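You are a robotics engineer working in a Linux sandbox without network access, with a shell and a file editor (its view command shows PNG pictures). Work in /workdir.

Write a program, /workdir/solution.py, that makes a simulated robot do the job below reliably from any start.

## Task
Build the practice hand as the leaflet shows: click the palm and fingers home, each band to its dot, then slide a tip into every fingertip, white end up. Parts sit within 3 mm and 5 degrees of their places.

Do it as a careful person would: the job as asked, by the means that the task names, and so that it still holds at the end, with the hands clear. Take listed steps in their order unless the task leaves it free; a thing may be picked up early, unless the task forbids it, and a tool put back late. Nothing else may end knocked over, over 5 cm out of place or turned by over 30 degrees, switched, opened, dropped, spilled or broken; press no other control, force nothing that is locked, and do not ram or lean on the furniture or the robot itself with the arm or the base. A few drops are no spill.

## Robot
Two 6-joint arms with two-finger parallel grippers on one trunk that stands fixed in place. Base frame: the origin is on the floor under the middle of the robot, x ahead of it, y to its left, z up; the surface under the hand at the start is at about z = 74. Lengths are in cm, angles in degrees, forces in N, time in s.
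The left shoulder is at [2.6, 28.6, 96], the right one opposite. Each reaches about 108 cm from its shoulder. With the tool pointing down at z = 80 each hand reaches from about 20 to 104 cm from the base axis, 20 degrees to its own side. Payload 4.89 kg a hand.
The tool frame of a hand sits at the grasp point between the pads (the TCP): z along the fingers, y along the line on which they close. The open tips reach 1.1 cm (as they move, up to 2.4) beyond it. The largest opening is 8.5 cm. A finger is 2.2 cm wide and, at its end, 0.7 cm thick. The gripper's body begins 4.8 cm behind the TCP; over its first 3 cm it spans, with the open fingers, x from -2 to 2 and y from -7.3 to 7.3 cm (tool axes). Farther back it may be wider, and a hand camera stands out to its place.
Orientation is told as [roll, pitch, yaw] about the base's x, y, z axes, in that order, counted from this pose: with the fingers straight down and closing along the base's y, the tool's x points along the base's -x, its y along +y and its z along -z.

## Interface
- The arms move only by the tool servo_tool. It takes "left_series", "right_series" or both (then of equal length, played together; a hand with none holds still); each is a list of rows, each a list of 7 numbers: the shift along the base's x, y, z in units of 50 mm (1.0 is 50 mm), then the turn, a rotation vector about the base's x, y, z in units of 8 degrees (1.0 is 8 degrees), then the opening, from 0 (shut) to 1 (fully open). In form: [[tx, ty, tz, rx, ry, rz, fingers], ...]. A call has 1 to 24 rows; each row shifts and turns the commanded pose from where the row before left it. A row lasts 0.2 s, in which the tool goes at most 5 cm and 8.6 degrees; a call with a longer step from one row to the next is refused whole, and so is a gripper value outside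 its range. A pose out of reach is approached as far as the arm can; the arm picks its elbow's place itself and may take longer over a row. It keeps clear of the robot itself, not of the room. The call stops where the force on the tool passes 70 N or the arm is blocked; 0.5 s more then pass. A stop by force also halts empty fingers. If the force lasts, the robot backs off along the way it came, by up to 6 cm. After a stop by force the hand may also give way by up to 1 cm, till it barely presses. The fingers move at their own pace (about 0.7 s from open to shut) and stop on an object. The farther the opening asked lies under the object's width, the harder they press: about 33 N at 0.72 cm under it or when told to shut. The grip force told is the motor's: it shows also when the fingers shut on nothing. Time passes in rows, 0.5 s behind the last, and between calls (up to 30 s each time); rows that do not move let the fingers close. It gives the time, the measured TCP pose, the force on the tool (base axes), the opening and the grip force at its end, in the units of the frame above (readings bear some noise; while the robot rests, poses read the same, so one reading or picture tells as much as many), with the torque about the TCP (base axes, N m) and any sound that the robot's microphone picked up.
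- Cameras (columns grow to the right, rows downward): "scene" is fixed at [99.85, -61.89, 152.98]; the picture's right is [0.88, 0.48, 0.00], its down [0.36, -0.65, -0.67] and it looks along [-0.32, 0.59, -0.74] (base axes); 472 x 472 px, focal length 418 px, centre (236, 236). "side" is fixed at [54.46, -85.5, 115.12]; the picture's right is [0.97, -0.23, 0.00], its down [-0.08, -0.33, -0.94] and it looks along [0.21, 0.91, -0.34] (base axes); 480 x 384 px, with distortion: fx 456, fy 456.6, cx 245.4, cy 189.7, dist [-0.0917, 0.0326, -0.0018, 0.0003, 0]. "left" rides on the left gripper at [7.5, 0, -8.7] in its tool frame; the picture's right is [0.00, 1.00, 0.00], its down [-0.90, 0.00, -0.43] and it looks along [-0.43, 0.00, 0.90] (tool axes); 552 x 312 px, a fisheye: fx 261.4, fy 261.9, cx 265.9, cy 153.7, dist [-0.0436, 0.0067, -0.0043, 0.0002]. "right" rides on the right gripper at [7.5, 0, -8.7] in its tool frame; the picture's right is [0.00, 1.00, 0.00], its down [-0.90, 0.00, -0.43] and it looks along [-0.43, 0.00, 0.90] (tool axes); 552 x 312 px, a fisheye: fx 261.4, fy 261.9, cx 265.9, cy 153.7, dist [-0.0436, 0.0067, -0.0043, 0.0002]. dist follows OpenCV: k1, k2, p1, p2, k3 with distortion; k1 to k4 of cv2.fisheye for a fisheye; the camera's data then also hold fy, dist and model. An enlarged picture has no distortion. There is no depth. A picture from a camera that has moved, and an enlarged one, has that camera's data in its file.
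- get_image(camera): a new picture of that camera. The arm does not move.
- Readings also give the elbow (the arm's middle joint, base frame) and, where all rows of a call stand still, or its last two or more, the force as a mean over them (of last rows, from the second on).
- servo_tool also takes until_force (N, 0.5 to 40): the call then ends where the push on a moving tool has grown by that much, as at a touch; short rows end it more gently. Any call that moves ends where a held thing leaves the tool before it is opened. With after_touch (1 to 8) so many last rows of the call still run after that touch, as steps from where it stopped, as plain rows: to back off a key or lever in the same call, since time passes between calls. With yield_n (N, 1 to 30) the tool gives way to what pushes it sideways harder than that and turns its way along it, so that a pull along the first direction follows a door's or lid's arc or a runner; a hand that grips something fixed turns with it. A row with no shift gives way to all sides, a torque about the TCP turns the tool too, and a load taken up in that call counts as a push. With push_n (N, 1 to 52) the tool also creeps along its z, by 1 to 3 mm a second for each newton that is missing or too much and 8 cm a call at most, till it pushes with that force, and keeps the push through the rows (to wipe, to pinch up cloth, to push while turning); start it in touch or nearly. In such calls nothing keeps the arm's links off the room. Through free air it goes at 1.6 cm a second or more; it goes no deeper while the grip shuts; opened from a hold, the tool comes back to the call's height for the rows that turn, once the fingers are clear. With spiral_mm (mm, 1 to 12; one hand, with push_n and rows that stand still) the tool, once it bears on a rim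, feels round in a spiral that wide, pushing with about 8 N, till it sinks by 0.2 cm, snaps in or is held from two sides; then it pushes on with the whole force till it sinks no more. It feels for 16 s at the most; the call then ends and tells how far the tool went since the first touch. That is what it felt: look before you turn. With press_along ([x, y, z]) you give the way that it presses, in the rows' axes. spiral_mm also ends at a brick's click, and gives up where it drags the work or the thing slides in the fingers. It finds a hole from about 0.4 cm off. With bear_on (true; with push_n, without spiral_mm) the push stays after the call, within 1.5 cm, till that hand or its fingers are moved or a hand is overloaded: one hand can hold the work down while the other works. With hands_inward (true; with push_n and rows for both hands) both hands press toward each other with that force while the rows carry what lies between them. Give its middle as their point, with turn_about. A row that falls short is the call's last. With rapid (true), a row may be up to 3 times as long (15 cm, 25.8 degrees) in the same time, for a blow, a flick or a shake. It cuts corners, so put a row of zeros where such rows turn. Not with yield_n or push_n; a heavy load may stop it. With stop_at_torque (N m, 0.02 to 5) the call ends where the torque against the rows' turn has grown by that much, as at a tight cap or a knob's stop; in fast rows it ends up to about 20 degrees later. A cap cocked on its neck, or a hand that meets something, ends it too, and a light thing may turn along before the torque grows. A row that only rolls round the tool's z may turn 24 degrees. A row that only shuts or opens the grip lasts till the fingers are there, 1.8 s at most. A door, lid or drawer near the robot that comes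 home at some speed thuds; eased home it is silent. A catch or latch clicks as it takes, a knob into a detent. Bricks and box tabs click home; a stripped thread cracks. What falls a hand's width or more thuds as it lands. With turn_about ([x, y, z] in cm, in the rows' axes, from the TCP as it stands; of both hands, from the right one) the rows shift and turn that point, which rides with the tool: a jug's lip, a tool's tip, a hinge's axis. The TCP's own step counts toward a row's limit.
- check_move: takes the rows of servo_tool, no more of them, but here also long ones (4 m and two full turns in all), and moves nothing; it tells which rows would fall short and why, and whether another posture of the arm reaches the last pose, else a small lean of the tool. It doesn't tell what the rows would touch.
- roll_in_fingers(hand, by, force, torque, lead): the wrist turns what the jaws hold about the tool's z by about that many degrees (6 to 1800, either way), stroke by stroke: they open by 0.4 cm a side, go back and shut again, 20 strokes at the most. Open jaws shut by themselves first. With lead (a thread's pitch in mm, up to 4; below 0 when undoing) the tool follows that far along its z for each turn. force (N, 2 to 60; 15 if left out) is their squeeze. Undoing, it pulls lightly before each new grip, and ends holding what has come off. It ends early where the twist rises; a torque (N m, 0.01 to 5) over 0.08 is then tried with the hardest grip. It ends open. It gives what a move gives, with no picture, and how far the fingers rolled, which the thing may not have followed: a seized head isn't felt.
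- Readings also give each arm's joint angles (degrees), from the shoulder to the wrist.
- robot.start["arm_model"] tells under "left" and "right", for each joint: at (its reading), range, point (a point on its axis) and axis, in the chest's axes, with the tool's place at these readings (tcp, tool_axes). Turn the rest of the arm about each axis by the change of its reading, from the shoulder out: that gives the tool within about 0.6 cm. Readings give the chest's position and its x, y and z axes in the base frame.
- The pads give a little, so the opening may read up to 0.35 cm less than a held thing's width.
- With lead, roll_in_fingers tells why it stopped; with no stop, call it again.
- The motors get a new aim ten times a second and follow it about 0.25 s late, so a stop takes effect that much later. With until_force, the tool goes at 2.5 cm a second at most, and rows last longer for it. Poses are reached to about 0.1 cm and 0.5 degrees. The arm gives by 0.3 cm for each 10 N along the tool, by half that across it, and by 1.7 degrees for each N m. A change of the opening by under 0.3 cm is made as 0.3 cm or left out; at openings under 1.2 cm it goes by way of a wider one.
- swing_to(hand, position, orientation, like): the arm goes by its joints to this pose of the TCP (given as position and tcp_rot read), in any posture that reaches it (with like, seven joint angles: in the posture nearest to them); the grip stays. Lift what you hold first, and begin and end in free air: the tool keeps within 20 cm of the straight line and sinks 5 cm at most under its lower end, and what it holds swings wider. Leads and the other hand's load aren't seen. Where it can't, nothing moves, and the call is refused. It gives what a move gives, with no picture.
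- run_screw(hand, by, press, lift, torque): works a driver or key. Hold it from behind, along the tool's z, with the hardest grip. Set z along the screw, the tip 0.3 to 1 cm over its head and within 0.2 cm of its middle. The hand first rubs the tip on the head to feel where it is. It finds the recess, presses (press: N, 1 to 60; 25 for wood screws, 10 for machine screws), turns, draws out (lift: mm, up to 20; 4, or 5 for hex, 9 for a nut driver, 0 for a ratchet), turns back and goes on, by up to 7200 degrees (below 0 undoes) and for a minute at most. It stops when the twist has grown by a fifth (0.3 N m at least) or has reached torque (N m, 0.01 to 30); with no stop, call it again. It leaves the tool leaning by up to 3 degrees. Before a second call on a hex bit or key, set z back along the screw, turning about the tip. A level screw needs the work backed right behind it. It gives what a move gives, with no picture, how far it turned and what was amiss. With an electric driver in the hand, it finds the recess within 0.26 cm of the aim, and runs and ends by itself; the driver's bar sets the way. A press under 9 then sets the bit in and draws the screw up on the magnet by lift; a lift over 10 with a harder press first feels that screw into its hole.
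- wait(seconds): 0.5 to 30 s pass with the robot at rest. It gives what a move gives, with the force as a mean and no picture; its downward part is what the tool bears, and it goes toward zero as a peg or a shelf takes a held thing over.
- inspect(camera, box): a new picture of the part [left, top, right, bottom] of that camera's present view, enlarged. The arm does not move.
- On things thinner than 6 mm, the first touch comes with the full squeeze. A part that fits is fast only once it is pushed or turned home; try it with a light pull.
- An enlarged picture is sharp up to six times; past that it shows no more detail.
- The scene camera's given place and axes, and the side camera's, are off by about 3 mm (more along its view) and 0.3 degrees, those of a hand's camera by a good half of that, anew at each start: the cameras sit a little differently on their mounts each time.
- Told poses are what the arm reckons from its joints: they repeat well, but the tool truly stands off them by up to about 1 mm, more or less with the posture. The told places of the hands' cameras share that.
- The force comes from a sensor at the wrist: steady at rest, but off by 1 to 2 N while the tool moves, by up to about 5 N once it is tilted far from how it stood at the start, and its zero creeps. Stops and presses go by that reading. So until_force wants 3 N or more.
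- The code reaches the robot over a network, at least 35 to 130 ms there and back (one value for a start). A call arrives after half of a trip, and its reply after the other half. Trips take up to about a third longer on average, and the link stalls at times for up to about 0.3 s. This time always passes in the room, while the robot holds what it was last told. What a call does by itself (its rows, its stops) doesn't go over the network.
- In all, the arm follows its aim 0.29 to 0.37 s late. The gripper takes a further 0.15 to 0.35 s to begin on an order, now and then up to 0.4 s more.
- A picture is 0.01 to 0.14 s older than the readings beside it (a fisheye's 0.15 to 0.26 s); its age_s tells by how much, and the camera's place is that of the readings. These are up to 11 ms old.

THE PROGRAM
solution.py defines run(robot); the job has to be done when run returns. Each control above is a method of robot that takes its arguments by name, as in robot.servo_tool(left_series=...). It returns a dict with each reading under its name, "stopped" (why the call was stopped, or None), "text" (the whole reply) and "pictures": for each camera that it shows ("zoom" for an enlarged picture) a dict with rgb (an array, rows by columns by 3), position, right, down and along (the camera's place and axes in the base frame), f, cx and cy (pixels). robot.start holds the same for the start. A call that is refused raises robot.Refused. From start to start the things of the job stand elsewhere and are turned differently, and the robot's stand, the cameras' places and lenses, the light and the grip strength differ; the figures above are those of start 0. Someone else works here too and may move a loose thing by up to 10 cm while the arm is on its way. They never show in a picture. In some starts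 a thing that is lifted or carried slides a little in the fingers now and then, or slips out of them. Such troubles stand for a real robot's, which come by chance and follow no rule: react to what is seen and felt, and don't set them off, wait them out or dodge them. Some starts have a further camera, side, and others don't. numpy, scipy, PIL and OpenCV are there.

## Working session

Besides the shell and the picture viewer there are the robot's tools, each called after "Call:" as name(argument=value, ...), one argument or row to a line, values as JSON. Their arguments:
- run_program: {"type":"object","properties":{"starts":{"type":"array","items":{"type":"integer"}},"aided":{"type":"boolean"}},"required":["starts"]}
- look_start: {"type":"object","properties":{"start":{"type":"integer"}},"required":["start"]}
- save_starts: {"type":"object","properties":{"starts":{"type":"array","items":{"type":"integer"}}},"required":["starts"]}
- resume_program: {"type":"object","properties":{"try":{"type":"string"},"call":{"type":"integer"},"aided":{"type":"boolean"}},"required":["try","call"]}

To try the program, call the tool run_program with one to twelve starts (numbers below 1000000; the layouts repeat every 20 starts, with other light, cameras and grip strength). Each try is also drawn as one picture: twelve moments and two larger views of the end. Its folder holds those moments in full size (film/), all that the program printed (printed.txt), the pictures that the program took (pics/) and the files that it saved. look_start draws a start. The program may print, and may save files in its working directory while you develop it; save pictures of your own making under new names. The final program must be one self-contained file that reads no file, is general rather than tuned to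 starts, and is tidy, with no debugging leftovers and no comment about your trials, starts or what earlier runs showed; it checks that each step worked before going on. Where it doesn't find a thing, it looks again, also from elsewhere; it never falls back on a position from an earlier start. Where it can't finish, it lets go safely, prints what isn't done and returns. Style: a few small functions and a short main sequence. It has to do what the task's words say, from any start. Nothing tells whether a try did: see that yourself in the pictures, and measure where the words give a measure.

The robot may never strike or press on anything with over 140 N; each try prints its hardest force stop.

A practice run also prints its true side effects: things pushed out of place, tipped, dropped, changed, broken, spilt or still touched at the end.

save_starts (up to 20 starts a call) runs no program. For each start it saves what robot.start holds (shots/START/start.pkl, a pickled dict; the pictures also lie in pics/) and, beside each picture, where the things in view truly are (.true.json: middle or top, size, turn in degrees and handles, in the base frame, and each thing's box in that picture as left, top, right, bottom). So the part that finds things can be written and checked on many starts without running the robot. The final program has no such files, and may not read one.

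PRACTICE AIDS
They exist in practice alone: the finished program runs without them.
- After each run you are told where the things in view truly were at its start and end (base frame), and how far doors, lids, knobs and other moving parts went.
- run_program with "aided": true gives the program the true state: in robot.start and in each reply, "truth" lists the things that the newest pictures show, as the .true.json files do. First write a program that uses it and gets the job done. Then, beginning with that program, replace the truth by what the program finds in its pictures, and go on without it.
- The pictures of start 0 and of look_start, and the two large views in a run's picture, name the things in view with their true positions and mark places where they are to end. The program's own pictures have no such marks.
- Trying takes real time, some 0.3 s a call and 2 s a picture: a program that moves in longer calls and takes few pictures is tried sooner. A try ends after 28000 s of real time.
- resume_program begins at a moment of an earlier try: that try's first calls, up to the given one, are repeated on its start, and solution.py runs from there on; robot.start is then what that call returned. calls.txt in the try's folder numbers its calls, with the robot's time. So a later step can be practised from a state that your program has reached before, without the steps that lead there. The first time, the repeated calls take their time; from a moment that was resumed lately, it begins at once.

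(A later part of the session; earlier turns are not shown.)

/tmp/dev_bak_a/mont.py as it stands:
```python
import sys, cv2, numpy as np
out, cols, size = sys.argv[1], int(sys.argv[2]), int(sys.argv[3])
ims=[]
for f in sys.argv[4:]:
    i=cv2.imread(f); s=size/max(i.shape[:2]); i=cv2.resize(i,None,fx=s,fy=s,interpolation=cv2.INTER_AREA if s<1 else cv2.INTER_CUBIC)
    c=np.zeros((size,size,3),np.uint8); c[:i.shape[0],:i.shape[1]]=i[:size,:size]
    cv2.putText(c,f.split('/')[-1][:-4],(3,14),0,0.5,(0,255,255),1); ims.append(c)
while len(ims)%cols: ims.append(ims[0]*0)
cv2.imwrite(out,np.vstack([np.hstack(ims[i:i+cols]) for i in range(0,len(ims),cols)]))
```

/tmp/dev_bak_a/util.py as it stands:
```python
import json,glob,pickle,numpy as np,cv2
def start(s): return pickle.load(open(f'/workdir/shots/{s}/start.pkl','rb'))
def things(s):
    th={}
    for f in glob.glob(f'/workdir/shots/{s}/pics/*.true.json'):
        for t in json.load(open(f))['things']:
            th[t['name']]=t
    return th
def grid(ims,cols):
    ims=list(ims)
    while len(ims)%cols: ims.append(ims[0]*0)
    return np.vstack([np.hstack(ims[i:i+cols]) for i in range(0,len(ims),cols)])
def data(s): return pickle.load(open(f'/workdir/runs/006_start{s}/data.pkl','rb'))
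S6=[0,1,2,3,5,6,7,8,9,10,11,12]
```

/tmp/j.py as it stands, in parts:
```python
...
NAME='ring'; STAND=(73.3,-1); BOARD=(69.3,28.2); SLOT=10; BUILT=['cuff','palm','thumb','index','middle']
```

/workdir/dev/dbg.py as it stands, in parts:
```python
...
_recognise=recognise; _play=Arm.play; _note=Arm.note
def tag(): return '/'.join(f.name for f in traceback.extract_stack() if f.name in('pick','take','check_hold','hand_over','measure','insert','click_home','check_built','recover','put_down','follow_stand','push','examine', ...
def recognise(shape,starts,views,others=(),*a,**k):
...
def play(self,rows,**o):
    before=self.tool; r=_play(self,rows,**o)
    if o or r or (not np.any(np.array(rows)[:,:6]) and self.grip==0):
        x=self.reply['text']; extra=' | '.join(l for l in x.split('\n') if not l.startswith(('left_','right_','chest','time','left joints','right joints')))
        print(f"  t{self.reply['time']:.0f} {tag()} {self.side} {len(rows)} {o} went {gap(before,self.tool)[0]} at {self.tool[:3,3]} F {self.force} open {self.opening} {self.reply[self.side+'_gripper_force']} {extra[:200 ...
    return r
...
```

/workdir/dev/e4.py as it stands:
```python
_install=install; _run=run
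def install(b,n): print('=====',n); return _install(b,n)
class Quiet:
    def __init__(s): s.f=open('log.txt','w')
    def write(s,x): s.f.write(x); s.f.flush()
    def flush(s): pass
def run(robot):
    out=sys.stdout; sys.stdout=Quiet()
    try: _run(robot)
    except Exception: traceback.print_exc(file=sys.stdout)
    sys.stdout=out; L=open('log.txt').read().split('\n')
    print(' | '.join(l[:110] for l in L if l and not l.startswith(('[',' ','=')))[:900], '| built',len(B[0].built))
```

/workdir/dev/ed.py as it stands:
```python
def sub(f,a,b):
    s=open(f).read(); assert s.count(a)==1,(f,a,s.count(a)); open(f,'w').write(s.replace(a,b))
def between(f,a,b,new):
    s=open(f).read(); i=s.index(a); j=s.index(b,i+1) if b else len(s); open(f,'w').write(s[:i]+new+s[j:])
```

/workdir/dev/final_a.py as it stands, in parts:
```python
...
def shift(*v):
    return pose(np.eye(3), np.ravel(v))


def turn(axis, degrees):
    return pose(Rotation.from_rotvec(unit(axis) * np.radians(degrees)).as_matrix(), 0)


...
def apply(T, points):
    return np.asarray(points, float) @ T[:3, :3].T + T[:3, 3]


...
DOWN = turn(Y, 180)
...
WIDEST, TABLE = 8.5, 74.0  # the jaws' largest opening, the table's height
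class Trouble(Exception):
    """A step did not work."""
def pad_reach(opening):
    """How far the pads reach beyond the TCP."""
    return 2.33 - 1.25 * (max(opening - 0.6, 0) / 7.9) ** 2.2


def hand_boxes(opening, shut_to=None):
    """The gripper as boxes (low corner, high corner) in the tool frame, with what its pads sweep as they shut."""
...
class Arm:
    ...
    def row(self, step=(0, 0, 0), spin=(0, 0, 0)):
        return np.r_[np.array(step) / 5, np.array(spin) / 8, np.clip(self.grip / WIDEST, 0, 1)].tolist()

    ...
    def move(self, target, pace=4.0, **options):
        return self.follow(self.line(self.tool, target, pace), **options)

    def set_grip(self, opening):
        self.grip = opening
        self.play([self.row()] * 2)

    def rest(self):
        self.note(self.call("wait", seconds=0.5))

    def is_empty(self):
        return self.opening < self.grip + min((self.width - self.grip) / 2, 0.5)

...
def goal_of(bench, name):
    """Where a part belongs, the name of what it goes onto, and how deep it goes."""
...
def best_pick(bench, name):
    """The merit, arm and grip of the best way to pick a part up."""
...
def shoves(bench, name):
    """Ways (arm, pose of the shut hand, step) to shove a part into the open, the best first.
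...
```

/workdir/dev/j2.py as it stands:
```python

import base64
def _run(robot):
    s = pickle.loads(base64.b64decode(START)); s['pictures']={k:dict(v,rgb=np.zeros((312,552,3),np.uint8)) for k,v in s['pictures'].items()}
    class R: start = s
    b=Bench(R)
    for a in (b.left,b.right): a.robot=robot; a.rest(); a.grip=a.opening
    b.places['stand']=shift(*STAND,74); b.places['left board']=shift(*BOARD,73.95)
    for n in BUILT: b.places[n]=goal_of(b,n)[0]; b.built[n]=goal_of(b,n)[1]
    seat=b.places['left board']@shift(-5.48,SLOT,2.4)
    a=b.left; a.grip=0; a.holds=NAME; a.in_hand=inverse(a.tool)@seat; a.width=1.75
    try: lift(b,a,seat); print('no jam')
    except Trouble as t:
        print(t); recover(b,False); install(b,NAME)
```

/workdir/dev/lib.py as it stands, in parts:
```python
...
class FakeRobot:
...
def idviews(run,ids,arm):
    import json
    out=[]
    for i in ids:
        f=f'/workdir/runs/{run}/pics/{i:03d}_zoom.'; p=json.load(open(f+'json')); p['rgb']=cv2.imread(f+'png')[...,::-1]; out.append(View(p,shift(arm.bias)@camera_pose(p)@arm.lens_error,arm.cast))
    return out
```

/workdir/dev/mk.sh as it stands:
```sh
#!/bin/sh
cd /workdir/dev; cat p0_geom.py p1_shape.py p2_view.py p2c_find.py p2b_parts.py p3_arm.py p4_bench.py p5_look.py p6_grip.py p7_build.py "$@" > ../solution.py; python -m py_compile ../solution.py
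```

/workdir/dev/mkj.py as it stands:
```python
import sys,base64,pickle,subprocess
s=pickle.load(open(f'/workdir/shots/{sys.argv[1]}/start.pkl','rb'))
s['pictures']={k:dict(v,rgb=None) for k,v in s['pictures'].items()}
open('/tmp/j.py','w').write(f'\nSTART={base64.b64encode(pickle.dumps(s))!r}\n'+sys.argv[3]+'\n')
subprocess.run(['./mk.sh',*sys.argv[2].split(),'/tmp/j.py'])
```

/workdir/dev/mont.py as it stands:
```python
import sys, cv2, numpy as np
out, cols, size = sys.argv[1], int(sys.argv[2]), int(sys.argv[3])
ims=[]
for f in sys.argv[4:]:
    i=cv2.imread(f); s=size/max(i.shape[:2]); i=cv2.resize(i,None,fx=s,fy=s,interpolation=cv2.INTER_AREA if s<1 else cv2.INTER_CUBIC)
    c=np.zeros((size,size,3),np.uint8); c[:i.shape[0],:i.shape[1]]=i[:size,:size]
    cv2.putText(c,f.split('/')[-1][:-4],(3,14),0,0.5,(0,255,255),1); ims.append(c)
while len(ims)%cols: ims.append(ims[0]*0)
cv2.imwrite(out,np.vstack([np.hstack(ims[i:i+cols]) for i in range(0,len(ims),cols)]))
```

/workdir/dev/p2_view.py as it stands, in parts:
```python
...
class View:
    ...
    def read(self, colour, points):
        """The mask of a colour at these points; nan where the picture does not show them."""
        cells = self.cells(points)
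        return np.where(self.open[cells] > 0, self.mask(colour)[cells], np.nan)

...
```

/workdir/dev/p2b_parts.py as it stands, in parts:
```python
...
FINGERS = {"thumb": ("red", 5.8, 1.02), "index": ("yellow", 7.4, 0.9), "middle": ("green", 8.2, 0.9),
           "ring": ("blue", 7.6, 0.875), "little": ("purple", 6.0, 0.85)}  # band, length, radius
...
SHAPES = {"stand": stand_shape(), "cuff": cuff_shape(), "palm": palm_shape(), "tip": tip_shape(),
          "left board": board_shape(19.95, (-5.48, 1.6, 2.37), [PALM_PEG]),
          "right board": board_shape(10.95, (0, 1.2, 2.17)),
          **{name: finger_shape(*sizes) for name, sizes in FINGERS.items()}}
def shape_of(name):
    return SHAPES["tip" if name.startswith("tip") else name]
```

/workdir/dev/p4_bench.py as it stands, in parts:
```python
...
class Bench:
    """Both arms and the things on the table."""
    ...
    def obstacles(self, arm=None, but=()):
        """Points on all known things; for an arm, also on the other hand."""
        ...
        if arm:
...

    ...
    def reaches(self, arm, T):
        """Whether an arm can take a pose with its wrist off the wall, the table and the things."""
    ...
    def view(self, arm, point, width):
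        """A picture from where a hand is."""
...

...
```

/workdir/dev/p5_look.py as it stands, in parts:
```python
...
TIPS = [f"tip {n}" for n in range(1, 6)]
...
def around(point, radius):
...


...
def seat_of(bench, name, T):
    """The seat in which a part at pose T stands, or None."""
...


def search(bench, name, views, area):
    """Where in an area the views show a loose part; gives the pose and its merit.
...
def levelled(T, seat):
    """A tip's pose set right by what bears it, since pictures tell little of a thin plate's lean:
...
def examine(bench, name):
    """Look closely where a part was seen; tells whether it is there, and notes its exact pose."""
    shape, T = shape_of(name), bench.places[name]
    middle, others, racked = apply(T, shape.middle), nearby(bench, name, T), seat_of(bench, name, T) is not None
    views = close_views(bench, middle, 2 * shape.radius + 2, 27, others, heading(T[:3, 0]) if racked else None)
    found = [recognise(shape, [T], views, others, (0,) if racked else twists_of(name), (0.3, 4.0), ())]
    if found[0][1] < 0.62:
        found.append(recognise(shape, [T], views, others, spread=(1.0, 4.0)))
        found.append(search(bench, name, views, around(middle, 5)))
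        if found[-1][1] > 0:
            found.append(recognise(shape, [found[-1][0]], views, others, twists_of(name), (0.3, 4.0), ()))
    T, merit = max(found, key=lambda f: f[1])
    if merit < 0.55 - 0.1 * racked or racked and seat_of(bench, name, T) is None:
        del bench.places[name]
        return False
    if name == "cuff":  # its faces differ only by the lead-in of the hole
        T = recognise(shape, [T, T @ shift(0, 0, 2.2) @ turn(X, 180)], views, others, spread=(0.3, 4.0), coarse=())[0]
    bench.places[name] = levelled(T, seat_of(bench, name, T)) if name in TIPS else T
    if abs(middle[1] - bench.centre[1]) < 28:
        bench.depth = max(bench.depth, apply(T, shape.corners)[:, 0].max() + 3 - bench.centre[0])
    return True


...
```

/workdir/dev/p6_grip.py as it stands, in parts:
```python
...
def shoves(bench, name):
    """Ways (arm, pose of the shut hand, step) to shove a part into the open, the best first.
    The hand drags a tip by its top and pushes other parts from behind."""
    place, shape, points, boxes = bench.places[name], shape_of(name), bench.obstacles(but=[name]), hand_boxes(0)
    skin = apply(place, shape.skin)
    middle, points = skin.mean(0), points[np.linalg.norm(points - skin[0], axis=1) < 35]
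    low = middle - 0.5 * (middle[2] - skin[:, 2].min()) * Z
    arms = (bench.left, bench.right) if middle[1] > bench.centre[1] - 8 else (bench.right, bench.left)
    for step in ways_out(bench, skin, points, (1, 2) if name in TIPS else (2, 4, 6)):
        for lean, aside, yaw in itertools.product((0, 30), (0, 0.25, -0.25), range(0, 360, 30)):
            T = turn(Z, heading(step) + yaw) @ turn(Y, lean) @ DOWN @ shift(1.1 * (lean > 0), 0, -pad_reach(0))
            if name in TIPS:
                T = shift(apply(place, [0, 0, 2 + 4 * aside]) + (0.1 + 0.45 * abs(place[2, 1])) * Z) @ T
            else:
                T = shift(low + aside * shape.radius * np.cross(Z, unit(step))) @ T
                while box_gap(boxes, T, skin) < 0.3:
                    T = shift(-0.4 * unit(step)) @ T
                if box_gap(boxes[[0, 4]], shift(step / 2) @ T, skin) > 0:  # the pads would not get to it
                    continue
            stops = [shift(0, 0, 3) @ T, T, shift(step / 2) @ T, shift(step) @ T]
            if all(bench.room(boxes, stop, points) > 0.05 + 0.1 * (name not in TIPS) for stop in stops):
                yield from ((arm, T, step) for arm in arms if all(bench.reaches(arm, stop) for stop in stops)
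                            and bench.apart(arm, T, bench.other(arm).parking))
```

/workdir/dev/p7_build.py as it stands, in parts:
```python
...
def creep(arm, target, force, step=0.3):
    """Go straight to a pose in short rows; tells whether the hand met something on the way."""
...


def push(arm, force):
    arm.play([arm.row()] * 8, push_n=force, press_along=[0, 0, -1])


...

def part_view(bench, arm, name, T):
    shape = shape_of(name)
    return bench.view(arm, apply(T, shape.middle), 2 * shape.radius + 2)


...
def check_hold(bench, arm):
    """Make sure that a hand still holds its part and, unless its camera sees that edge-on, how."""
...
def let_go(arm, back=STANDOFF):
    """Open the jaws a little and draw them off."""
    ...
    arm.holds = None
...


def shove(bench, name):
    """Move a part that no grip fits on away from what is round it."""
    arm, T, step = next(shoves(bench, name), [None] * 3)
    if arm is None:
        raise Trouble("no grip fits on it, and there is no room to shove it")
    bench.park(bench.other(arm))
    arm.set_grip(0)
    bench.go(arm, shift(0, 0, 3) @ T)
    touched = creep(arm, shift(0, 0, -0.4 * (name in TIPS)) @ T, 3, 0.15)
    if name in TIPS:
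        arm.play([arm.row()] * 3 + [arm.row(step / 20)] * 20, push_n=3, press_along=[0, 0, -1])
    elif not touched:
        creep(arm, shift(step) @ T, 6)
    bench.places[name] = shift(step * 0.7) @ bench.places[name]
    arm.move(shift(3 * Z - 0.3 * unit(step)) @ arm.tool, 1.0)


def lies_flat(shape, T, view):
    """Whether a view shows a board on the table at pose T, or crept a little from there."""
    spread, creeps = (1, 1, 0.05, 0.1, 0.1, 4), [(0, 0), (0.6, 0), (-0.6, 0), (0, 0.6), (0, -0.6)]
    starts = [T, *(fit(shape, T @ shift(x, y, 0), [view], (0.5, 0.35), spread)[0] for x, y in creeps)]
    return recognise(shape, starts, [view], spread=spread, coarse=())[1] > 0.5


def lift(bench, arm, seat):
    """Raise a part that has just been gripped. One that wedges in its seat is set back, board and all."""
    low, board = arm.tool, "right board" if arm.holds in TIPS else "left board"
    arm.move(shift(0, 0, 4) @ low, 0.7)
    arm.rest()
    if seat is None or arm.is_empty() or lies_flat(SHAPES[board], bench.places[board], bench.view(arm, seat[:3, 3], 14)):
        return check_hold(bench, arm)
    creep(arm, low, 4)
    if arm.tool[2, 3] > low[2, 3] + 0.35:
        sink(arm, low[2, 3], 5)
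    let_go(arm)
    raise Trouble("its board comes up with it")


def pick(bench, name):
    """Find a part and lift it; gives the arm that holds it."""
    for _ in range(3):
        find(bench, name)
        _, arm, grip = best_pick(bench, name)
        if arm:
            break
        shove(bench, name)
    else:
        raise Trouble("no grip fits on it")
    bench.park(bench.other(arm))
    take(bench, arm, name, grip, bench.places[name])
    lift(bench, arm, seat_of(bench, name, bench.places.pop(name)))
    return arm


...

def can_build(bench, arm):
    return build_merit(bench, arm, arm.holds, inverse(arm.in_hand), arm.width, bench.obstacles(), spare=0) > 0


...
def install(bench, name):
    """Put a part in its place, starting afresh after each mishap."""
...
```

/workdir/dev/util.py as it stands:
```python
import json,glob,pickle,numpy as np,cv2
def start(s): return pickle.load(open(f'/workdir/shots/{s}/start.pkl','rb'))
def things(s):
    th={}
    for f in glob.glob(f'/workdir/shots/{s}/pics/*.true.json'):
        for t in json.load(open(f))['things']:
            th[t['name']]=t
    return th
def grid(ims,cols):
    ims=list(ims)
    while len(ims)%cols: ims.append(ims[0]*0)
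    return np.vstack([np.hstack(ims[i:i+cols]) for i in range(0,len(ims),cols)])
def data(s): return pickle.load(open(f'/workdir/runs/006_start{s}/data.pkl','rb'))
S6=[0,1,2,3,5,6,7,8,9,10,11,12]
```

```bash
cd /workdir/dev && head -3 ../runs/042_start168/log.txt | cut -c1-170; grep "pick/take/creep" ../runs/042_start168/log.txt | cut -c1-120; python - <<'E'
from ed import *
f='p7_build.py'
between(f,'def lift(','def pick(','''def lift(bench, arm, seat):
    """Raise a part that has just been gripped. If it catches in its seat and takes the board along,
    set that down and shake the part free."""
    low, board = arm.tool, "right board" if arm.holds in TIPS else "left board"
    for shake in (0, 0, 0.1, 0.2, 0.3):
        for way in (X, -X, Y, -Y) if shake else ():
            arm.play([arm.row(shake * way), arm.row(), arm.row(-shake * way)])
        arm.move(shift(0, 0, 4) @ low, 0.7)
        arm.rest()
        if (seat is None or arm.is_empty()
                or lies_flat(SHAPES[board], bench.places[board], bench.view(arm, seat[:3, 3], 14))):
            return check_hold(bench, arm)
        creep(arm, low, 4)
    let_go(arm)
    raise Trouble("its board comes up with it")


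''')
sub('j2.py',"print('no jam')","print('free'); install(b,NAME)")
E
python mkj.py 163 "dbg.py e4.py j2.py" "NAME='index'; STAND=(73.3,14); BOARD=(69.3,43.2); SLOT=-10; BUILT=['cuff','palm','thumb']"
```

```text
[1]  merit 0.29 moved [-0.4   0.06  0.  ] [0.   0.   1.36] [1.12]
  t603 creep left 14 {'until_force': 4} went [ 0.01  0.01 -2.62] at [63.9  37.98 84.53] F [-0.3  0.4  1.1] open 1.12 36.2 stopped in row 11 (left hand): FORCE's line, as 
  t605 push left 8 {'push_n': 5, 'press_along': [0, 0, -1]} went [-0.03  0.   -0.08] at [63.87 37.98 84.45] F [-1.   2.2  4.8] open 1.12 35.9 
  t658 pick/take/creep left 12 {'until_force': 5} went [-0.01  0.   -3.48] at [64.01 38.3  83.06] F [0.2 0.1 0.4] open 3
```

Call:
resume_program(
  try="036_start163",
  call=212,
)

```text
start 163: the program ran to its end; ended at 520 s after 40 calls; force stops 0; side effects: none; picture: runs/043_start163/film.png
truly, at the start (base frame, cm): hand stand middle [73.3, 14.0, 77.1], turned -90.0 degrees; gold wrist cuff middle [89.8, 59.6, 75.1], turned -89.0 degrees; long french tip middle [66.3, -4.4, 77.0], turned -111.0 degrees; long french tip middle [64.6, -9.1, 77.0], turned -111.0 degrees; long french tip middle [62.9, -13.8, 77.0], turned -111.0 degrees; long french tip middle [61.1, -18.5, 77.0], turned -111.0 degrees; long french tip middle [59.2, -23.1, 77.0], turned -111.0 degrees; practice palm middle [72.2, 36.2, 79.7], turned -40.0 degrees; practice thumb middle [59.5, 55.7, 75.8], turned 66.0 degrees; index finger middle [63.8, 33.2, 79.4], turned -90.0 degrees; middle finger middle [63.8, 38.2, 79.8], turned -90.0 degrees; ring finger middle [63.8, 53.2, 79.5], turned -90.0 degrees; little finger middle [63.8, 43.2, 78.7], turned -90.0 degrees; left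 practice hand parts board middle [69.3, 43.2, 75.3], turned -90.0 degrees; right practice hand parts board middle [62.8, -13.8, 75.1], turned -111.0 degrees
truly, at the end (base frame, cm): hand stand middle [73.3, 14.0, 77.1], turned -90.0 degrees; gold wrist cuff middle [73.3, 14.0, 76.7], turned -90.0 degrees; long french tip middle [66.3, -4.4, 77.0], turned -111.0 degrees; long french tip middle [64.6, -9.1, 77.0], turned -111.0 degrees; long french tip middle [62.9, -13.8, 77.0], turned -111.0 degrees; long french tip middle [61.1, -18.5, 77.0], turned -111.0 degrees; long french tip middle [59.2, -23.1, 77.0], turned -111.0 degrees; practice palm middle [73.3, 15.3, 82.7], turned -90.0 degrees; practice thumb middle [73.3, 19.8, 85.2], turned -90.0 degrees; index finger middle [73.3, 17.3, 90.6], turned -88.0 degrees; middle finger middle [64.0, 37.8, 79.8], turned -89.0 degrees; ring finger middle [63.8, 52.9, 79.5], turned -89.0 degrees; little finger middle [63.9, 42.9, 78.7], turned -89.0 degrees; right practice hand parts board middle [62.8, -13.8, 75.1], turned -111.0 degrees; left practice hand parts board middle [69.5, 42.9, 75.3], turned -89.0 degrees; practice hand leaflet middle [109.3, 6.3, 87.3], turned -108.0 degrees
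free | built 4
```

```bash
cd /workdir/dev && head -12 ../runs/043_start163/log.txt | cut -c1-170
```

```text
[1]  merit 0.38 moved [-0.08  0.61  0.01] [-0.02  0.01  0.73] [1.16]
  t466 creep left 14 {'until_force': 4} went [-0.01  0.03 -2.63] at [63.89 33.24 84.25] F [0.1 0.2 1.1] open 1.16 45.0 stopped in row 11 (left hand): FORCE's line, as far
[2]  merit 0.88 moved [ 0.25 -0.42  0.02] [0.03 0.01 0.89] [1.16]
[3] check_hold/sideways merit 0.62 moved [ 0.06 -0.06  0.02] [-0. -0. -0.] [1.16]
free
===== index
[4] insert/measure/sideways merit 0.64 moved [ 0.04 -0.12  0.1 ] [ 0. -0. -0.] [1.16]
[5] insert/measure/sideways merit 0.78 moved [-0.01 -0.09  0.21] [ 0. -0. -0.] [1.16]
[6] insert/measure/settle merit 0.85 moved [ 0.02 -0.    0.09] [-0.45 -0.41 -0.1 ] [1.16]
[7] insert/measure/settle merit 0.86 moved [ 0.02 -0.   -0.03] [-0.45 -0.41 -0.11] [1.16]
  t486 insert/creep left 21 {'until_force': 4} went [ 6.07  0.08 -0.43] at [73.37 17.31 96.2 ] F [-0.1  0.4 -0.7] open 1.73 44.8 
[8] insert/measure/sideways merit 0.77 moved [ 0.07 -0.1   0.12] [-0. -0. -0.] [1.73]
```

```bash
cd /workdir/dev && python - <<'E'
from ed import *
f='p7_build.py'
sub(f,'''    for shake in (0, 0, 0.1, 0.2, 0.3):
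        for way in (X, -X, Y, -Y) if shake else ():
            arm.play([arm.row(shake * way), arm.row(), arm.row(-shake * way)])
''','''    for shake in (0, 0.1, 0.2, 0.3):
''')
sub(f,'''        creep(arm, low, 4)
''','''        creep(arm, low, 4)
        arm.play([arm.row(shake * way) for way in (X, -X, -X, X, Y, -Y, -Y, Y)])
''')
sub(f,'coarse=())[1] > 0.5\n','coarse=())[1] > 0.55\n')
sub('dbg.py',"'pick','take',","'pick','lift','take',")
s=open(f).read()
i,j=s.index('def push('),s.index('def part_view'); blk=s[i:j]; s=s[:i]+s[j:]
k=s.index('def can_build'); s=s[:k]+blk+s[k:]
open(f,'w').write(s)
E
python mkj.py 168 "dbg.py e4.py j2.py" "NAME='ring'; STAND=(73.3,-1); BOARD=(69.3,28.2); SLOT=10; BUILT=['cuff','palm','thumb','index','middle']"
```

```text
(no output)
```

Call:
resume_program(
  try="036_start168",
  call=304,
)

```text
start 168: the program ran to its end; ended at 635 s after 26 calls; force stops 0; side effects: none; picture: runs/044_start168/film.png
truly, at the start (base frame, cm): hand stand middle [73.3, -1.0, 77.1], turned -90.0 degrees; gold wrist cuff middle [80.0, 43.6, 75.1], turned 171.0 degrees; long french tip middle [73.8, -20.6, 77.0], turned -111.0 degrees; long french tip middle [72.0, -25.3, 77.0], turned -111.0 degrees; long french tip middle [70.4, -30.0, 77.0], turned -111.0 degrees; long french tip middle [68.6, -34.7, 77.0], turned -111.0 degrees; long french tip middle [66.7, -39.3, 77.0], turned -111.0 degrees; practice palm middle [80.0, 21.2, 76.4], turned 122.0 degrees; practice thumb middle [57.1, 14.7, 75.0], turned 58.0 degrees; index finger middle [63.8, 18.2, 79.4], turned -90.0 degrees; middle finger middle [63.8, 23.2, 79.8], turned -90.0 degrees; ring finger middle [63.8, 38.2, 79.5], turned -90.0 degrees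; little finger middle [63.8, 28.2, 78.7], turned -90.0 degrees; left practice hand parts board middle [69.3, 28.2, 75.3], turned -90.0 degrees; right practice hand parts board middle [70.3, -30.0, 75.1], turned -111.0 degrees
truly, at the end (base frame, cm): hand stand middle [73.3, -1.0, 77.1], turned -90.0 degrees; gold wrist cuff middle [73.3, -1.0, 76.7], turned -90.0 degrees; long french tip middle [73.8, -20.6, 77.0], turned -111.0 degrees; long french tip middle [72.0, -25.3, 77.0], turned -111.0 degrees; long french tip middle [70.4, -30.0, 77.0], turned -111.0 degrees; long french tip middle [68.6, -34.7, 77.0], turned -111.0 degrees; long french tip middle [66.7, -39.3, 77.0], turned -111.0 degrees; practice palm middle [73.3, 0.3, 82.7], turned -90.0 degrees; practice thumb middle [73.3, 4.8, 85.2], turned -90.0 degrees; index finger middle [73.3, 2.3, 90.6], turned -90.0 degrees; middle finger middle [73.3, 0.1, 91.0], turned -89.0 degrees; ring finger middle [73.3, -2.1, 90.7], turned -90.0 degrees; little finger middle [63.8, 28.1, 78.7], turned -89.0 degrees; right practice hand parts board middle [70.3, -30.0, 75.1], turned -111.0 degrees; practice hand leaflet middle [107.6, -10.6, 87.3], turned -92.0 degrees; left practice hand parts board middle [69.3, 28.2, 75.3], turned -90.0 degrees
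free | built 6
```

```bash
cd /workdir/dev && head -4 ../runs/044_start168/log.txt | cut -c1-170; cat ../runs/036_start169/printed.txt | cut -c1-100; python - <<'E'
import glob,json
run='036_start169'
L=[l.split() for l in open(f'/workdir/runs/{run}/calls.txt')]
fs=sorted(glob.glob(f'/workdir/runs/{run}/pics/*_zoom.json'),key=lambda f:int(f.split('/')[-1].split('_')[0]))
I=[l for l in L if 'inspect' in l]
print(' '.join(f"{f.split('/')[-1][:-10]}:{float(l[1]):.0f}" for f,l in zip(fs,I) if float(l[1])>1000))
E
```

```text
[1] lift merit 0.82 moved [ 0.06 -0.03 -0.02] [-0.02 -0.02 -0.01] [1.12]
[2] lift/check_hold/sideways merit 0.77 moved [ 0.01  0.02 -0.03] [-0. -0.  0.] [1.12]
free
===== ring
tip 4: the right hand did not get to its place (stopped in row 18 (right hand): the held thing left 
tip 1: the right hand did not get to its place (stopped in row 20 (right hand): the held thing left 
tip 5: no grip fits on it, and there is no room to shove it
tip 5: no grip fits on it, and there is no room to shove it
tip 3: it has slipped out
522:1001 527:1010 528:1010 533:1017 534:1017 540:1029 541:1029 545:1041 548:1046 553:1060 559:1069 566:1084 569:1088 573:1096 576:1102 579:1107 580:1107 581:1108 584:1112 587:1117 592:1130 599:1139 604:1150 605:1150 609:1157 610:1157 616:1170 617:1170 621:1182 625:1190 630:1198 640:1232 644:1241 647:1246 658:1281 662:1289 665:1295 669:1328 673:1333 676:1337 680:1346 683:1351 687:1385 690:1390 693:1394 698:1402 701:1408 710:1439 714:1447 717:1453 728:1486 732:1495 735:1500 740:1513 746:1523 750:1535 754:1543 755:1543 763:1556 767:1566 772:1576 773:1576 786:1607 787:1607 791:1614 792:1614 798:1625 799:1625 806:1637 807:1637 811:1647 815:1656 818:1662 823:1678 834:1702 837:1706 841:1714 844:1720 848:1725 849:1725 850:1725 854:1734 857:1740 860:1744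 863:1749 867:1758 870:1766 875:1782 881:1792 885:1804 889:1810 890:1810 904:1840 905:1840 909:1848 910:1848 916:1860 917:1860
```

```bash
cd /workdir/dev && python mont.py /workdir/v/a.jpg 6 250 $(for i in 625 630 644 647 662 665 673 693 698 714 735 740; do echo ../runs/036_start169/pics/${i}_zoom.png; done)
```

```text
(no output)
```

View /workdir/v/a.jpg

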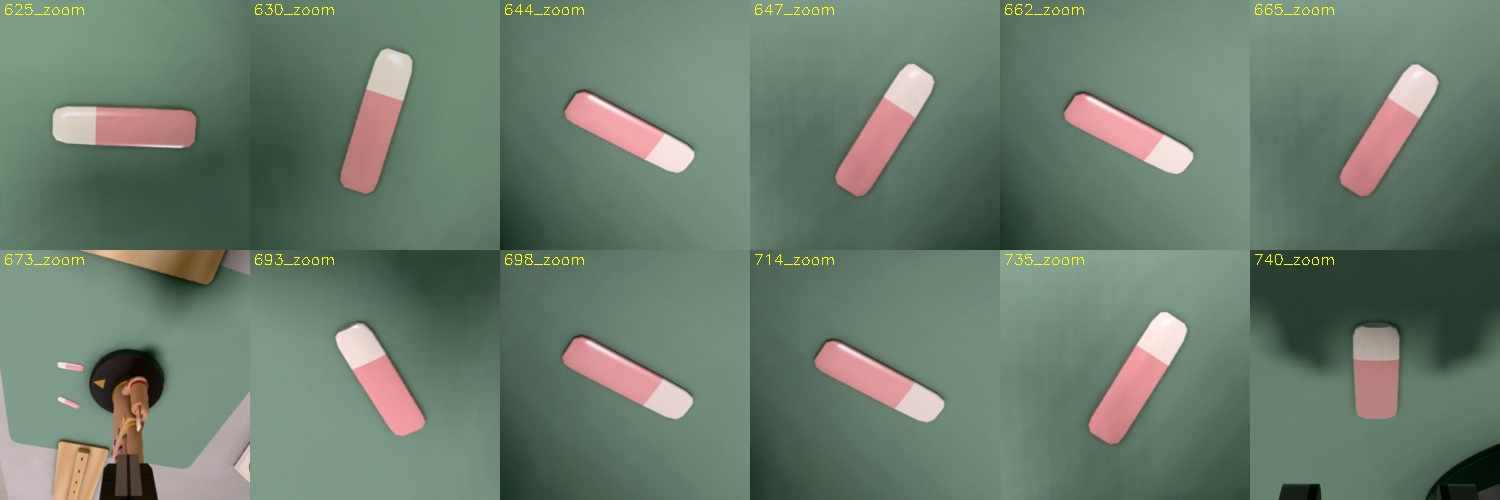

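```bash
cd /workdir/dev && cat > t_x.py <<'E'
from lib import *
def bench169():
    b=Bench(FakeRobot(163))
    b.places['stand']=shift(73.3,4,74); b.places['left board']=shift(68.6,33.4,73.95)@turn(Z,3); b.places['right board']=shift(68.4,-26.2,73.95)@turn(Z,-1)
    for n in ['cuff','palm',*FINGERS,'tip 2']: g=goal_of(b,n); b.places[n]=g[0]; b.built[n]=g[1]
    return b
if __name__=='__main__':
  b=bench169()
  for ids in [(625,630),(644,647),(662,665),(693,698,701),(710,714,717),(728,732,735)]:
    vs=idviews('036_start169',ids,b.left)
    T,m=search(b,'tip 5',vs,around(np.array([65,4]),14))
    T=levelled(T,None); b.places['tip 5']=T
    t=time.time(); p=best_pick(b,'tip 5'); t1=time.time()-t
    s=next(shoves(b,'tip 5'),None)
    print(ids,apply(T,[0,0,2]),T[:3,2],round(m,2),'pick',round(p[0],2),'shove',s and (s[0].side,s[2]),round(t1,1),round(time.time()-t-t1,1)); del b.places['tip 5']
E
OMP_NUM_THREADS=1 python t_x.py
```

```text
(625, 630) [64.954 -4.091 73.783] [-0.955  0.298 -0.008] 0.67 pick -9 shove None 1.3 24.7
(644, 647) [64.521 -3.454 73.907] [-0.957  0.291  0.011] 0.86 pick 0.51 shove None 2.0 23.9
(662, 665) [64.091 -2.601 73.851] [-0.957  0.291  0.008] 0.87 pick -0.42 shove None 1.2 24.8
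(693, 698, 701) [64.082 -2.634 73.958] [-0.955  0.297 -0.002] 0.78 pick 0.57 shove ('left', array([-0.5  ,  0.866,  0.   ])) 2.2 0.1
(710, 714, 717) [63.705 -1.897 73.983] [-0.955  0.296  0.004] 0.82 pick 0.59 shove ('left', array([-0.5  ,  0.866,  0.   ])) 2.5 0.1
(728, 732, 735) [63.227 -1.124 73.941] [-0.955  0.296 -0.003] 0.78 pick 0.55 shove None 2.3 23.8
```

```bash
cd /workdir/dev && python - <<'E'
from ed import *
sub('p5_look.py','''    bench.places[name] = levelled(T, seat_of(bench, name, T)) if name in TIPS else T
''','''    if name in TIPS:
        T = levelled(T, seat_of(bench, name, T))
    sunk = TABLE - 0.07 - apply(T, shape.corners)[:, 2].min()
    bench.places[name] = shift(0, 0, max(0, sunk)) @ T
''')
E
cat > t_y.py <<'E'
from t_x import *
from multiprocessing import Pool
def job(a):
    r,bear,yaw=a; b=bench169()
    for n in ['tip 1','tip 3','tip 4']: g=goal_of(b,n); b.places[n]=g[0]; b.built[n]=g[1]
    c=b.centre+turn(Z,180+bear)[:3,0]*r; c[2]=75.68 if r<6 else 74.015
    T=shift(c)@turn(Z,yaw)@turn(Y,90)@shift(0,0,-2); b.places['tip 5']=T
    if r>6 and np.linalg.norm((apply(T,SHAPES['tip'].corners)-b.centre)[:,:2],axis=1).min()<6.2: return '.'
    m=best_pick(b,'tip 5')[0]
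    return 'P' if m>0.2 else 'p' if m>-9 else 's' if next(shoves(b,'tip 5'),None) else 'X'
with Pool(2) as p:
  for r in (4.5,7.5,9,12):
    print(r,' '.join(''.join(p.map(job,[(r,bear,yaw) for yaw in range(0,360,60)])) for bear in (-70,-35,0,35,70)),flush=True)
E
OMP_NUM_THREADS=1 timeout 560 python t_y.py
```

```text
4.5 XXXXXP PXXsXX PPspss PPXssX XPPXXX
7.5 X..X.. .X..X. .ss.ss ..X..X s..s..
9 PpppPP PPppsP PPpPpP PPPppP PPPPpp
12 PPpPPP PPPPPP PPPPPP PPPPPP PPPPPP
```

```bash
cd /workdir/dev && cat > t_z.py <<'E'
from t_x import *
for r,bear,yaw in [(4.5,-35,60),(4.5,35,120),(7.5,-35,60),(7.5,-70,0),(4.5,70,180)]:
    b=bench169()
    for n in ['tip 1','tip 3','tip 4']: g=goal_of(b,n); b.places[n]=g[0]; b.built[n]=g[1]
    c=b.centre+turn(Z,180+bear)[:3,0]*r; c[2]=75.68 if r<6 else 74.015
    place=shift(c)@turn(Z,yaw)@turn(Y,90)@shift(0,0,-2); points=b.obstacles(); boxes=hand_boxes(0)
    out={}
    for lean in (0,15,30,45,60):
        n=m=0; best=-9
        for at in (0.4,1,2,3,3.6):
          for y in range(0,360,15):
            T=shift(apply(place,[0,0,at])+0.1*Z)@turn(Z,y)@turn(Y,lean)@DOWN@shift(1.1*(lean>0),0,-pad_reach(0))
            room=b.room(boxes,T,points); best=max(best,room)
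            if room>0.05: n+=1; m+=any(b.reaches(a,T) for a in (b.left,b.right))
        out[lean]=(n,m,round(best,2))
    print(r,bear,yaw,out)
E
OMP_NUM_THREADS=1 python t_z.py
```

```text
4.5 -35 60 {0: (0, 0, -1.35), 15: (0, 0, -1.23), 30: (0, 0, -0.02), 45: (39, 39, 0.22), 60: (55, 27, 0.22)}
4.5 35 120 {0: (0, 0, -1.32), 15: (0, 0, -1.02), 30: (2, 2, 0.14), 45: (47, 47, 0.26), 60: (58, 33, 0.26)}
7.5 -35 60 {0: (3, 3, np.float64(0.11)), 15: (0, 0, -0.28), 30: (2, 2, 0.1), 45: (28, 28, np.float64(0.11)), 60: (52, 23, np.float64(0.12))}
7.5 -70 0 {0: (0, 0, -0.97), 15: (0, 0, -0.3), 30: (2, 2, np.float64(0.11)), 45: (25, 25, np.float64(0.11)), 60: (41, 23, np.float64(0.12))}
4.5 70 180 {0: (0, 0, -1.58), 15: (0, 0, -0.81), 30: (2, 2, 0.15), 45: (24, 24, 0.2), 60: (44, 27, 0.24)}
```

```bash
cd /workdir/dev && python - <<'E'
from ed import *
sub('p6_grip.py','itertools.product((0, 30), (0, 0.25, -0.25), range(0, 360, 30))','itertools.product((0, 30, 45), (0, 0.25, -0.25), range(0, 360, 30))')
E
OMP_NUM_THREADS=1 timeout 500 python t_y.py
cat > drop2.py <<'E'

_measure=measure; DR=set()
def measure(bench, arm, point, width):
    n=len(DR)
    if arm.holds in TIPS and len(bench.built) not in DR and width>8 and len(bench.built) in (7,9,11):
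        DR.add(len(bench.built)); arm.move(shift(1.6,0,0)@arm.tool,0.5); g=arm.grip; arm.set_grip(1.5); arm.set_grip(0); print('DROP',arm.holds)
    return _measure(bench,arm,point,width)
_shove=shove
def shove(bench,name):
    print('shove',(apply(bench.places[name],shape_of(name).middle)-bench.centre).round(1)); return _shove(bench,name)
E
./mk.sh dbg.py e4.py drop2.py
```

```text
4.5 XXXXXP Psssss PPspss PPssss sPPsss
7.5 s..s.. .s..s. .ss.ss ..s..s s..s..
9 PpppPP PPppsP PPpPpP PPPppP PPPPpp
12 PPpPPP PPPPPP PPPPPP PPPPPP PPPPPP
```

Call:
run_program(
  starts=[181,186,192],
)

```text
start 181: the program ran to its end; ended at 1987 s after 978 calls; force stops 0; side effects: none; picture: runs/045_start181/film.png
truly, at the start (base frame, cm): hand stand middle [73.3, 9.0, 77.1], turned -90.0 degrees; gold wrist cuff middle [81.3, 33.6, 75.5], turned -116.0 degrees; long french tip middle [72.4, -10.8, 77.0], turned -86.0 degrees; long french tip middle [72.7, -15.8, 77.0], turned -86.0 degrees; long french tip middle [73.2, -20.8, 77.0], turned -86.0 degrees; long french tip middle [73.5, -25.8, 77.0], turned -86.0 degrees; long french tip middle [73.7, -30.8, 77.0], turned -86.0 degrees; practice palm middle [79.9, 48.1, 76.3], turned 44.0 degrees; practice thumb middle [61.3, 54.3, 75.0], turned 157.0 degrees; index finger middle [63.8, 28.2, 79.4], turned -90.0 degrees; middle finger middle [63.8, 33.2, 79.8], turned -90.0 degrees; ring finger middle [63.8, 48.2, 79.5], turned -90.0 degrees; little finger middle [63.8, 38.2, 78.7], turned -90.0 degrees; left practice hand parts board middle [69.3, 38.2, 75.3], turned -90.0 degrees; right practice hand parts board middle [73.1, -20.8, 75.1], turned -86.0 degrees
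truly, at the end (base frame, cm): hand stand middle [73.3, 9.0, 77.1], turned -90.0 degrees; gold wrist cuff middle [73.3, 9.0, 76.7], turned -90.0 degrees; long french tip middle [73.0, 12.3, 94.7], turned -90.0 degrees; long french tip middle [73.0, 7.9, 94.9], turned -89.0 degrees; long french tip middle [73.0, 10.1, 95.5], turned -89.0 degrees; long french tip middle [73.0, 5.7, 93.3], turned -90.0 degrees; long french tip middle [73.0, 14.8, 88.5], turned -90.0 degrees; practice palm middle [73.3, 10.3, 82.7], turned -90.0 degrees; practice thumb middle [73.3, 14.8, 85.2], turned -90.0 degrees; index finger middle [73.3, 12.3, 90.6], turned -90.0 degrees; middle finger middle [73.3, 10.1, 91.0], turned -90.0 degrees; ring finger middle [73.3, 7.9, 90.7], turned -90.0 degrees; little finger middle [73.3, 5.7, 89.9], turned -90.0 degrees; left practice hand parts board middle [69.3, 38.3, 75.3], turned -90.0 degrees; right practice hand parts board middle [71.9, -20.9, 75.1], turned -86.0 degrees
DROP tip 5 | tip 5: it has slipped out | shove [-4.7  7.1  0.6] | tip 5: the left hand did not get to its place (stopped in row 16 (left hand): the held thing left the tool; th | shove [-5.7 -5.6  0.1] | DROP tip 2 | tip 2: it has slipped out | DROP tip 4 | tip 4: it has slipped out | shove [-7.4 -2.9  0.1] | tip 4: the right hand did not get to its place (stopped in row 16 (right hand): the held thing left the tool;  | tip 4: the right hand did not get to its place (stopped in row 20 (right hand): the held thing left the tool;  | built 12

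start 186: the program ran to its end; ended at 1985 s after 1019 calls; force stops 0; side effects: none; picture: runs/045_start186/film.png
truly, at the start (base frame, cm): hand stand middle [68.3, -1.0, 77.1], turned -90.0 degrees; gold wrist cuff middle [69.6, 40.3, 75.9], turned 39.0 degrees; long french tip middle [56.5, -18.3, 77.0], turned -81.0 degrees; long french tip middle [57.3, -23.3, 77.0], turned -81.0 degrees; long french tip middle [58.2, -28.2, 77.0], turned -81.0 degrees; long french tip middle [58.9, -33.1, 77.0], turned -81.0 degrees; long french tip middle [59.6, -38.1, 77.0], turned -81.0 degrees; practice palm middle [74.1, 23.1, 76.5], turned 39.0 degrees; practice thumb middle [52.6, 36.2, 75.0], turned -122.0 degrees; index finger middle [58.7, 18.8, 79.4], turned -92.0 degrees; middle finger middle [58.9, 23.8, 79.8], turned -92.0 degrees; ring finger middle [59.4, 38.8, 79.5], turned -92.0 degrees; little finger middle [59.1, 28.8, 78.7], turned -92.0 degrees; right practice hand parts board middle [58.1, -28.2, 75.1], turned -81.0 degrees; left practice hand parts board middle [64.6, 28.6, 75.3], turned -92.0 degrees
truly, at the end (base frame, cm): hand stand middle [68.3, -1.0, 77.1], turned -90.0 degrees; gold wrist cuff middle [68.3, -1.0, 76.7], turned -90.0 degrees; long french tip middle [68.0, 2.3, 94.7], turned -90.0 degrees; long french tip middle [68.0, 4.8, 88.5], turned -90.0 degrees; long french tip middle [68.0, 0.1, 95.5], turned -89.0 degrees; long french tip middle [68.0, -4.3, 93.3], turned -90.0 degrees; long french tip middle [68.0, -2.1, 94.9], turned 90.0 degrees; practice palm middle [68.3, 0.3, 82.7], turned -90.0 degrees; practice thumb middle [68.3, 4.8, 85.2], turned -90.0 degrees; index finger middle [68.3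, 2.3, 90.6], turned -90.0 degrees; middle finger middle [68.3, 0.1, 91.0], turned -90.0 degrees; ring finger middle [68.3, -2.1, 90.7], turned -91.0 degrees; little finger middle [68.3, -4.3, 89.9], turned -90.0 degrees; right practice hand parts board middle [57.9, -28.2, 75.1], turned -82.0 degrees; left practice hand parts board middle [64.6, 28.6, 75.3], turned -92.0 degrees
palm: the right hand did not get to its place (it fell short) | DROP tip 2 | tip 2: it has slipped out | DROP tip 1 | tip 1: it has slipped out | DROP tip 5 | tip 5: it has slipped out | tip 5: it has not stayed in its place | tip 5: it has not stayed in its place | tip 5: the right hand did not get to its place (stopped in row 4 (right hand): the held thing left the tool; t | built 12

start 192: the program ran to its end; ended at 2000 s after 991 calls; force stops 0; side effects: none; picture: runs/045_start192/film.png
truly, at the start (base frame, cm): hand stand middle [63.3, 14.0, 77.1], turned -90.0 degrees; gold wrist cuff middle [68.4, 52.3, 75.9], turned 83.0 degrees; long french tip middle [50.8, -3.6, 77.0], turned -75.0 degrees; long french tip middle [52.1, -8.4, 77.0], turned -75.0 degrees; long french tip middle [53.5, -13.2, 77.0], turned -75.0 degrees; long french tip middle [54.8, -18.1, 77.0], turned -75.0 degrees; long french tip middle [55.9, -23.0, 77.0], turned -75.0 degrees; practice palm middle [69.9, 44.4, 76.3], turned 19.0 degrees; practice thumb middle [45.8, 43.8, 75.0], turned 154.0 degrees; index finger middle [54.7, 33.6, 79.4], turned -84.0 degrees; middle finger middle [54.2, 38.6, 79.8], turned -84.0 degrees; ring finger middle [52.7, 53.5, 79.5], turned -84.0 degrees; little finger middle [53.7, 43.5, 78.7], turned -84.0 degrees; right practice hand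 parts board middle [53.4, -13.3, 75.1], turned -75.0 degrees; left practice hand parts board middle [59.2, 44.1, 75.3], turned -84.0 degrees
truly, at the end (base frame, cm): hand stand middle [63.3, 14.0, 77.1], turned -90.0 degrees; gold wrist cuff middle [63.3, 14.0, 76.7], turned -90.0 degrees; long french tip middle [63.0, 19.8, 88.5], turned -89.0 degrees; long french tip middle [63.0, 17.3, 94.7], turned -90.0 degrees; long french tip middle [63.0, 12.9, 94.9], turned -89.0 degrees; long french tip middle [63.0, 10.7, 93.3], turned -90.0 degrees; long french tip middle [63.0, 15.1, 95.5], turned -90.0 degrees; practice palm middle [63.3, 15.3, 82.7], turned -90.0 degrees; practice thumb middle [63.3, 19.8, 85.2], turned -89.0 degrees; index finger middle [63.3, 17.3, 90.6], turned -91.0 degrees; middle finger middle [63.3, 15.1, 91.0], turned -90.0 degrees; ring finger middle [63.3, 12.9, 90.7], turned -90.0 degrees; little finger middle [63.3, 10.7, 89.9], turned -90.0 degrees; left practice hand parts board middle [59.1, 44.1, 75.3], turned -84.0 degrees; right practice hand parts board middle [52.7, -13.4, 75.1], turned -74.0 degrees
palm: the left hand did not get to its place (stopped in row 11 (left hand): the held thing left the tool; the | DROP tip 3 | tip 3: it has slipped out | tip 3: it has slipped out | DROP tip 1 | tip 1: it has slipped out | shove [-2.1  6.9  0.1] | shove [-3.1  8.8  0.1] | shove [-3.9  9.5  0.2] | tip 5: no grip fits on it | tip 5: the jaws missed it | DROP tip 5 | tip 5: it has slipped out | built 12
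```

```bash
cd /workdir/dev; cat mk.sh; wc -l p[0-7]*.py; awk 'length>120' p[0-7]*.py; ls /workdir/runs | tail -8
```

```text
#!/bin/sh
cd /workdir/dev; cat p0_geom.py p1_shape.py p2_view.py p2c_find.py p2b_parts.py p3_arm.py p4_bench.py p5_look.py p6_grip.py p7_build.py "$@" > ../solution.py; python -m py_compile ../solution.py
   75 p0_geom.py
  116 p1_shape.py
  210 p2_view.py
   85 p2b_parts.py
   25 p2c_find.py
  192 p3_arm.py
  129 p4_bench.py
  240 p5_look.py
  192 p6_grip.py
  419 p7_build.py
 1683 total
040_start163
041_start163
042_start168
043_start163
044_start168
045_start181
045_start186
045_start192
```

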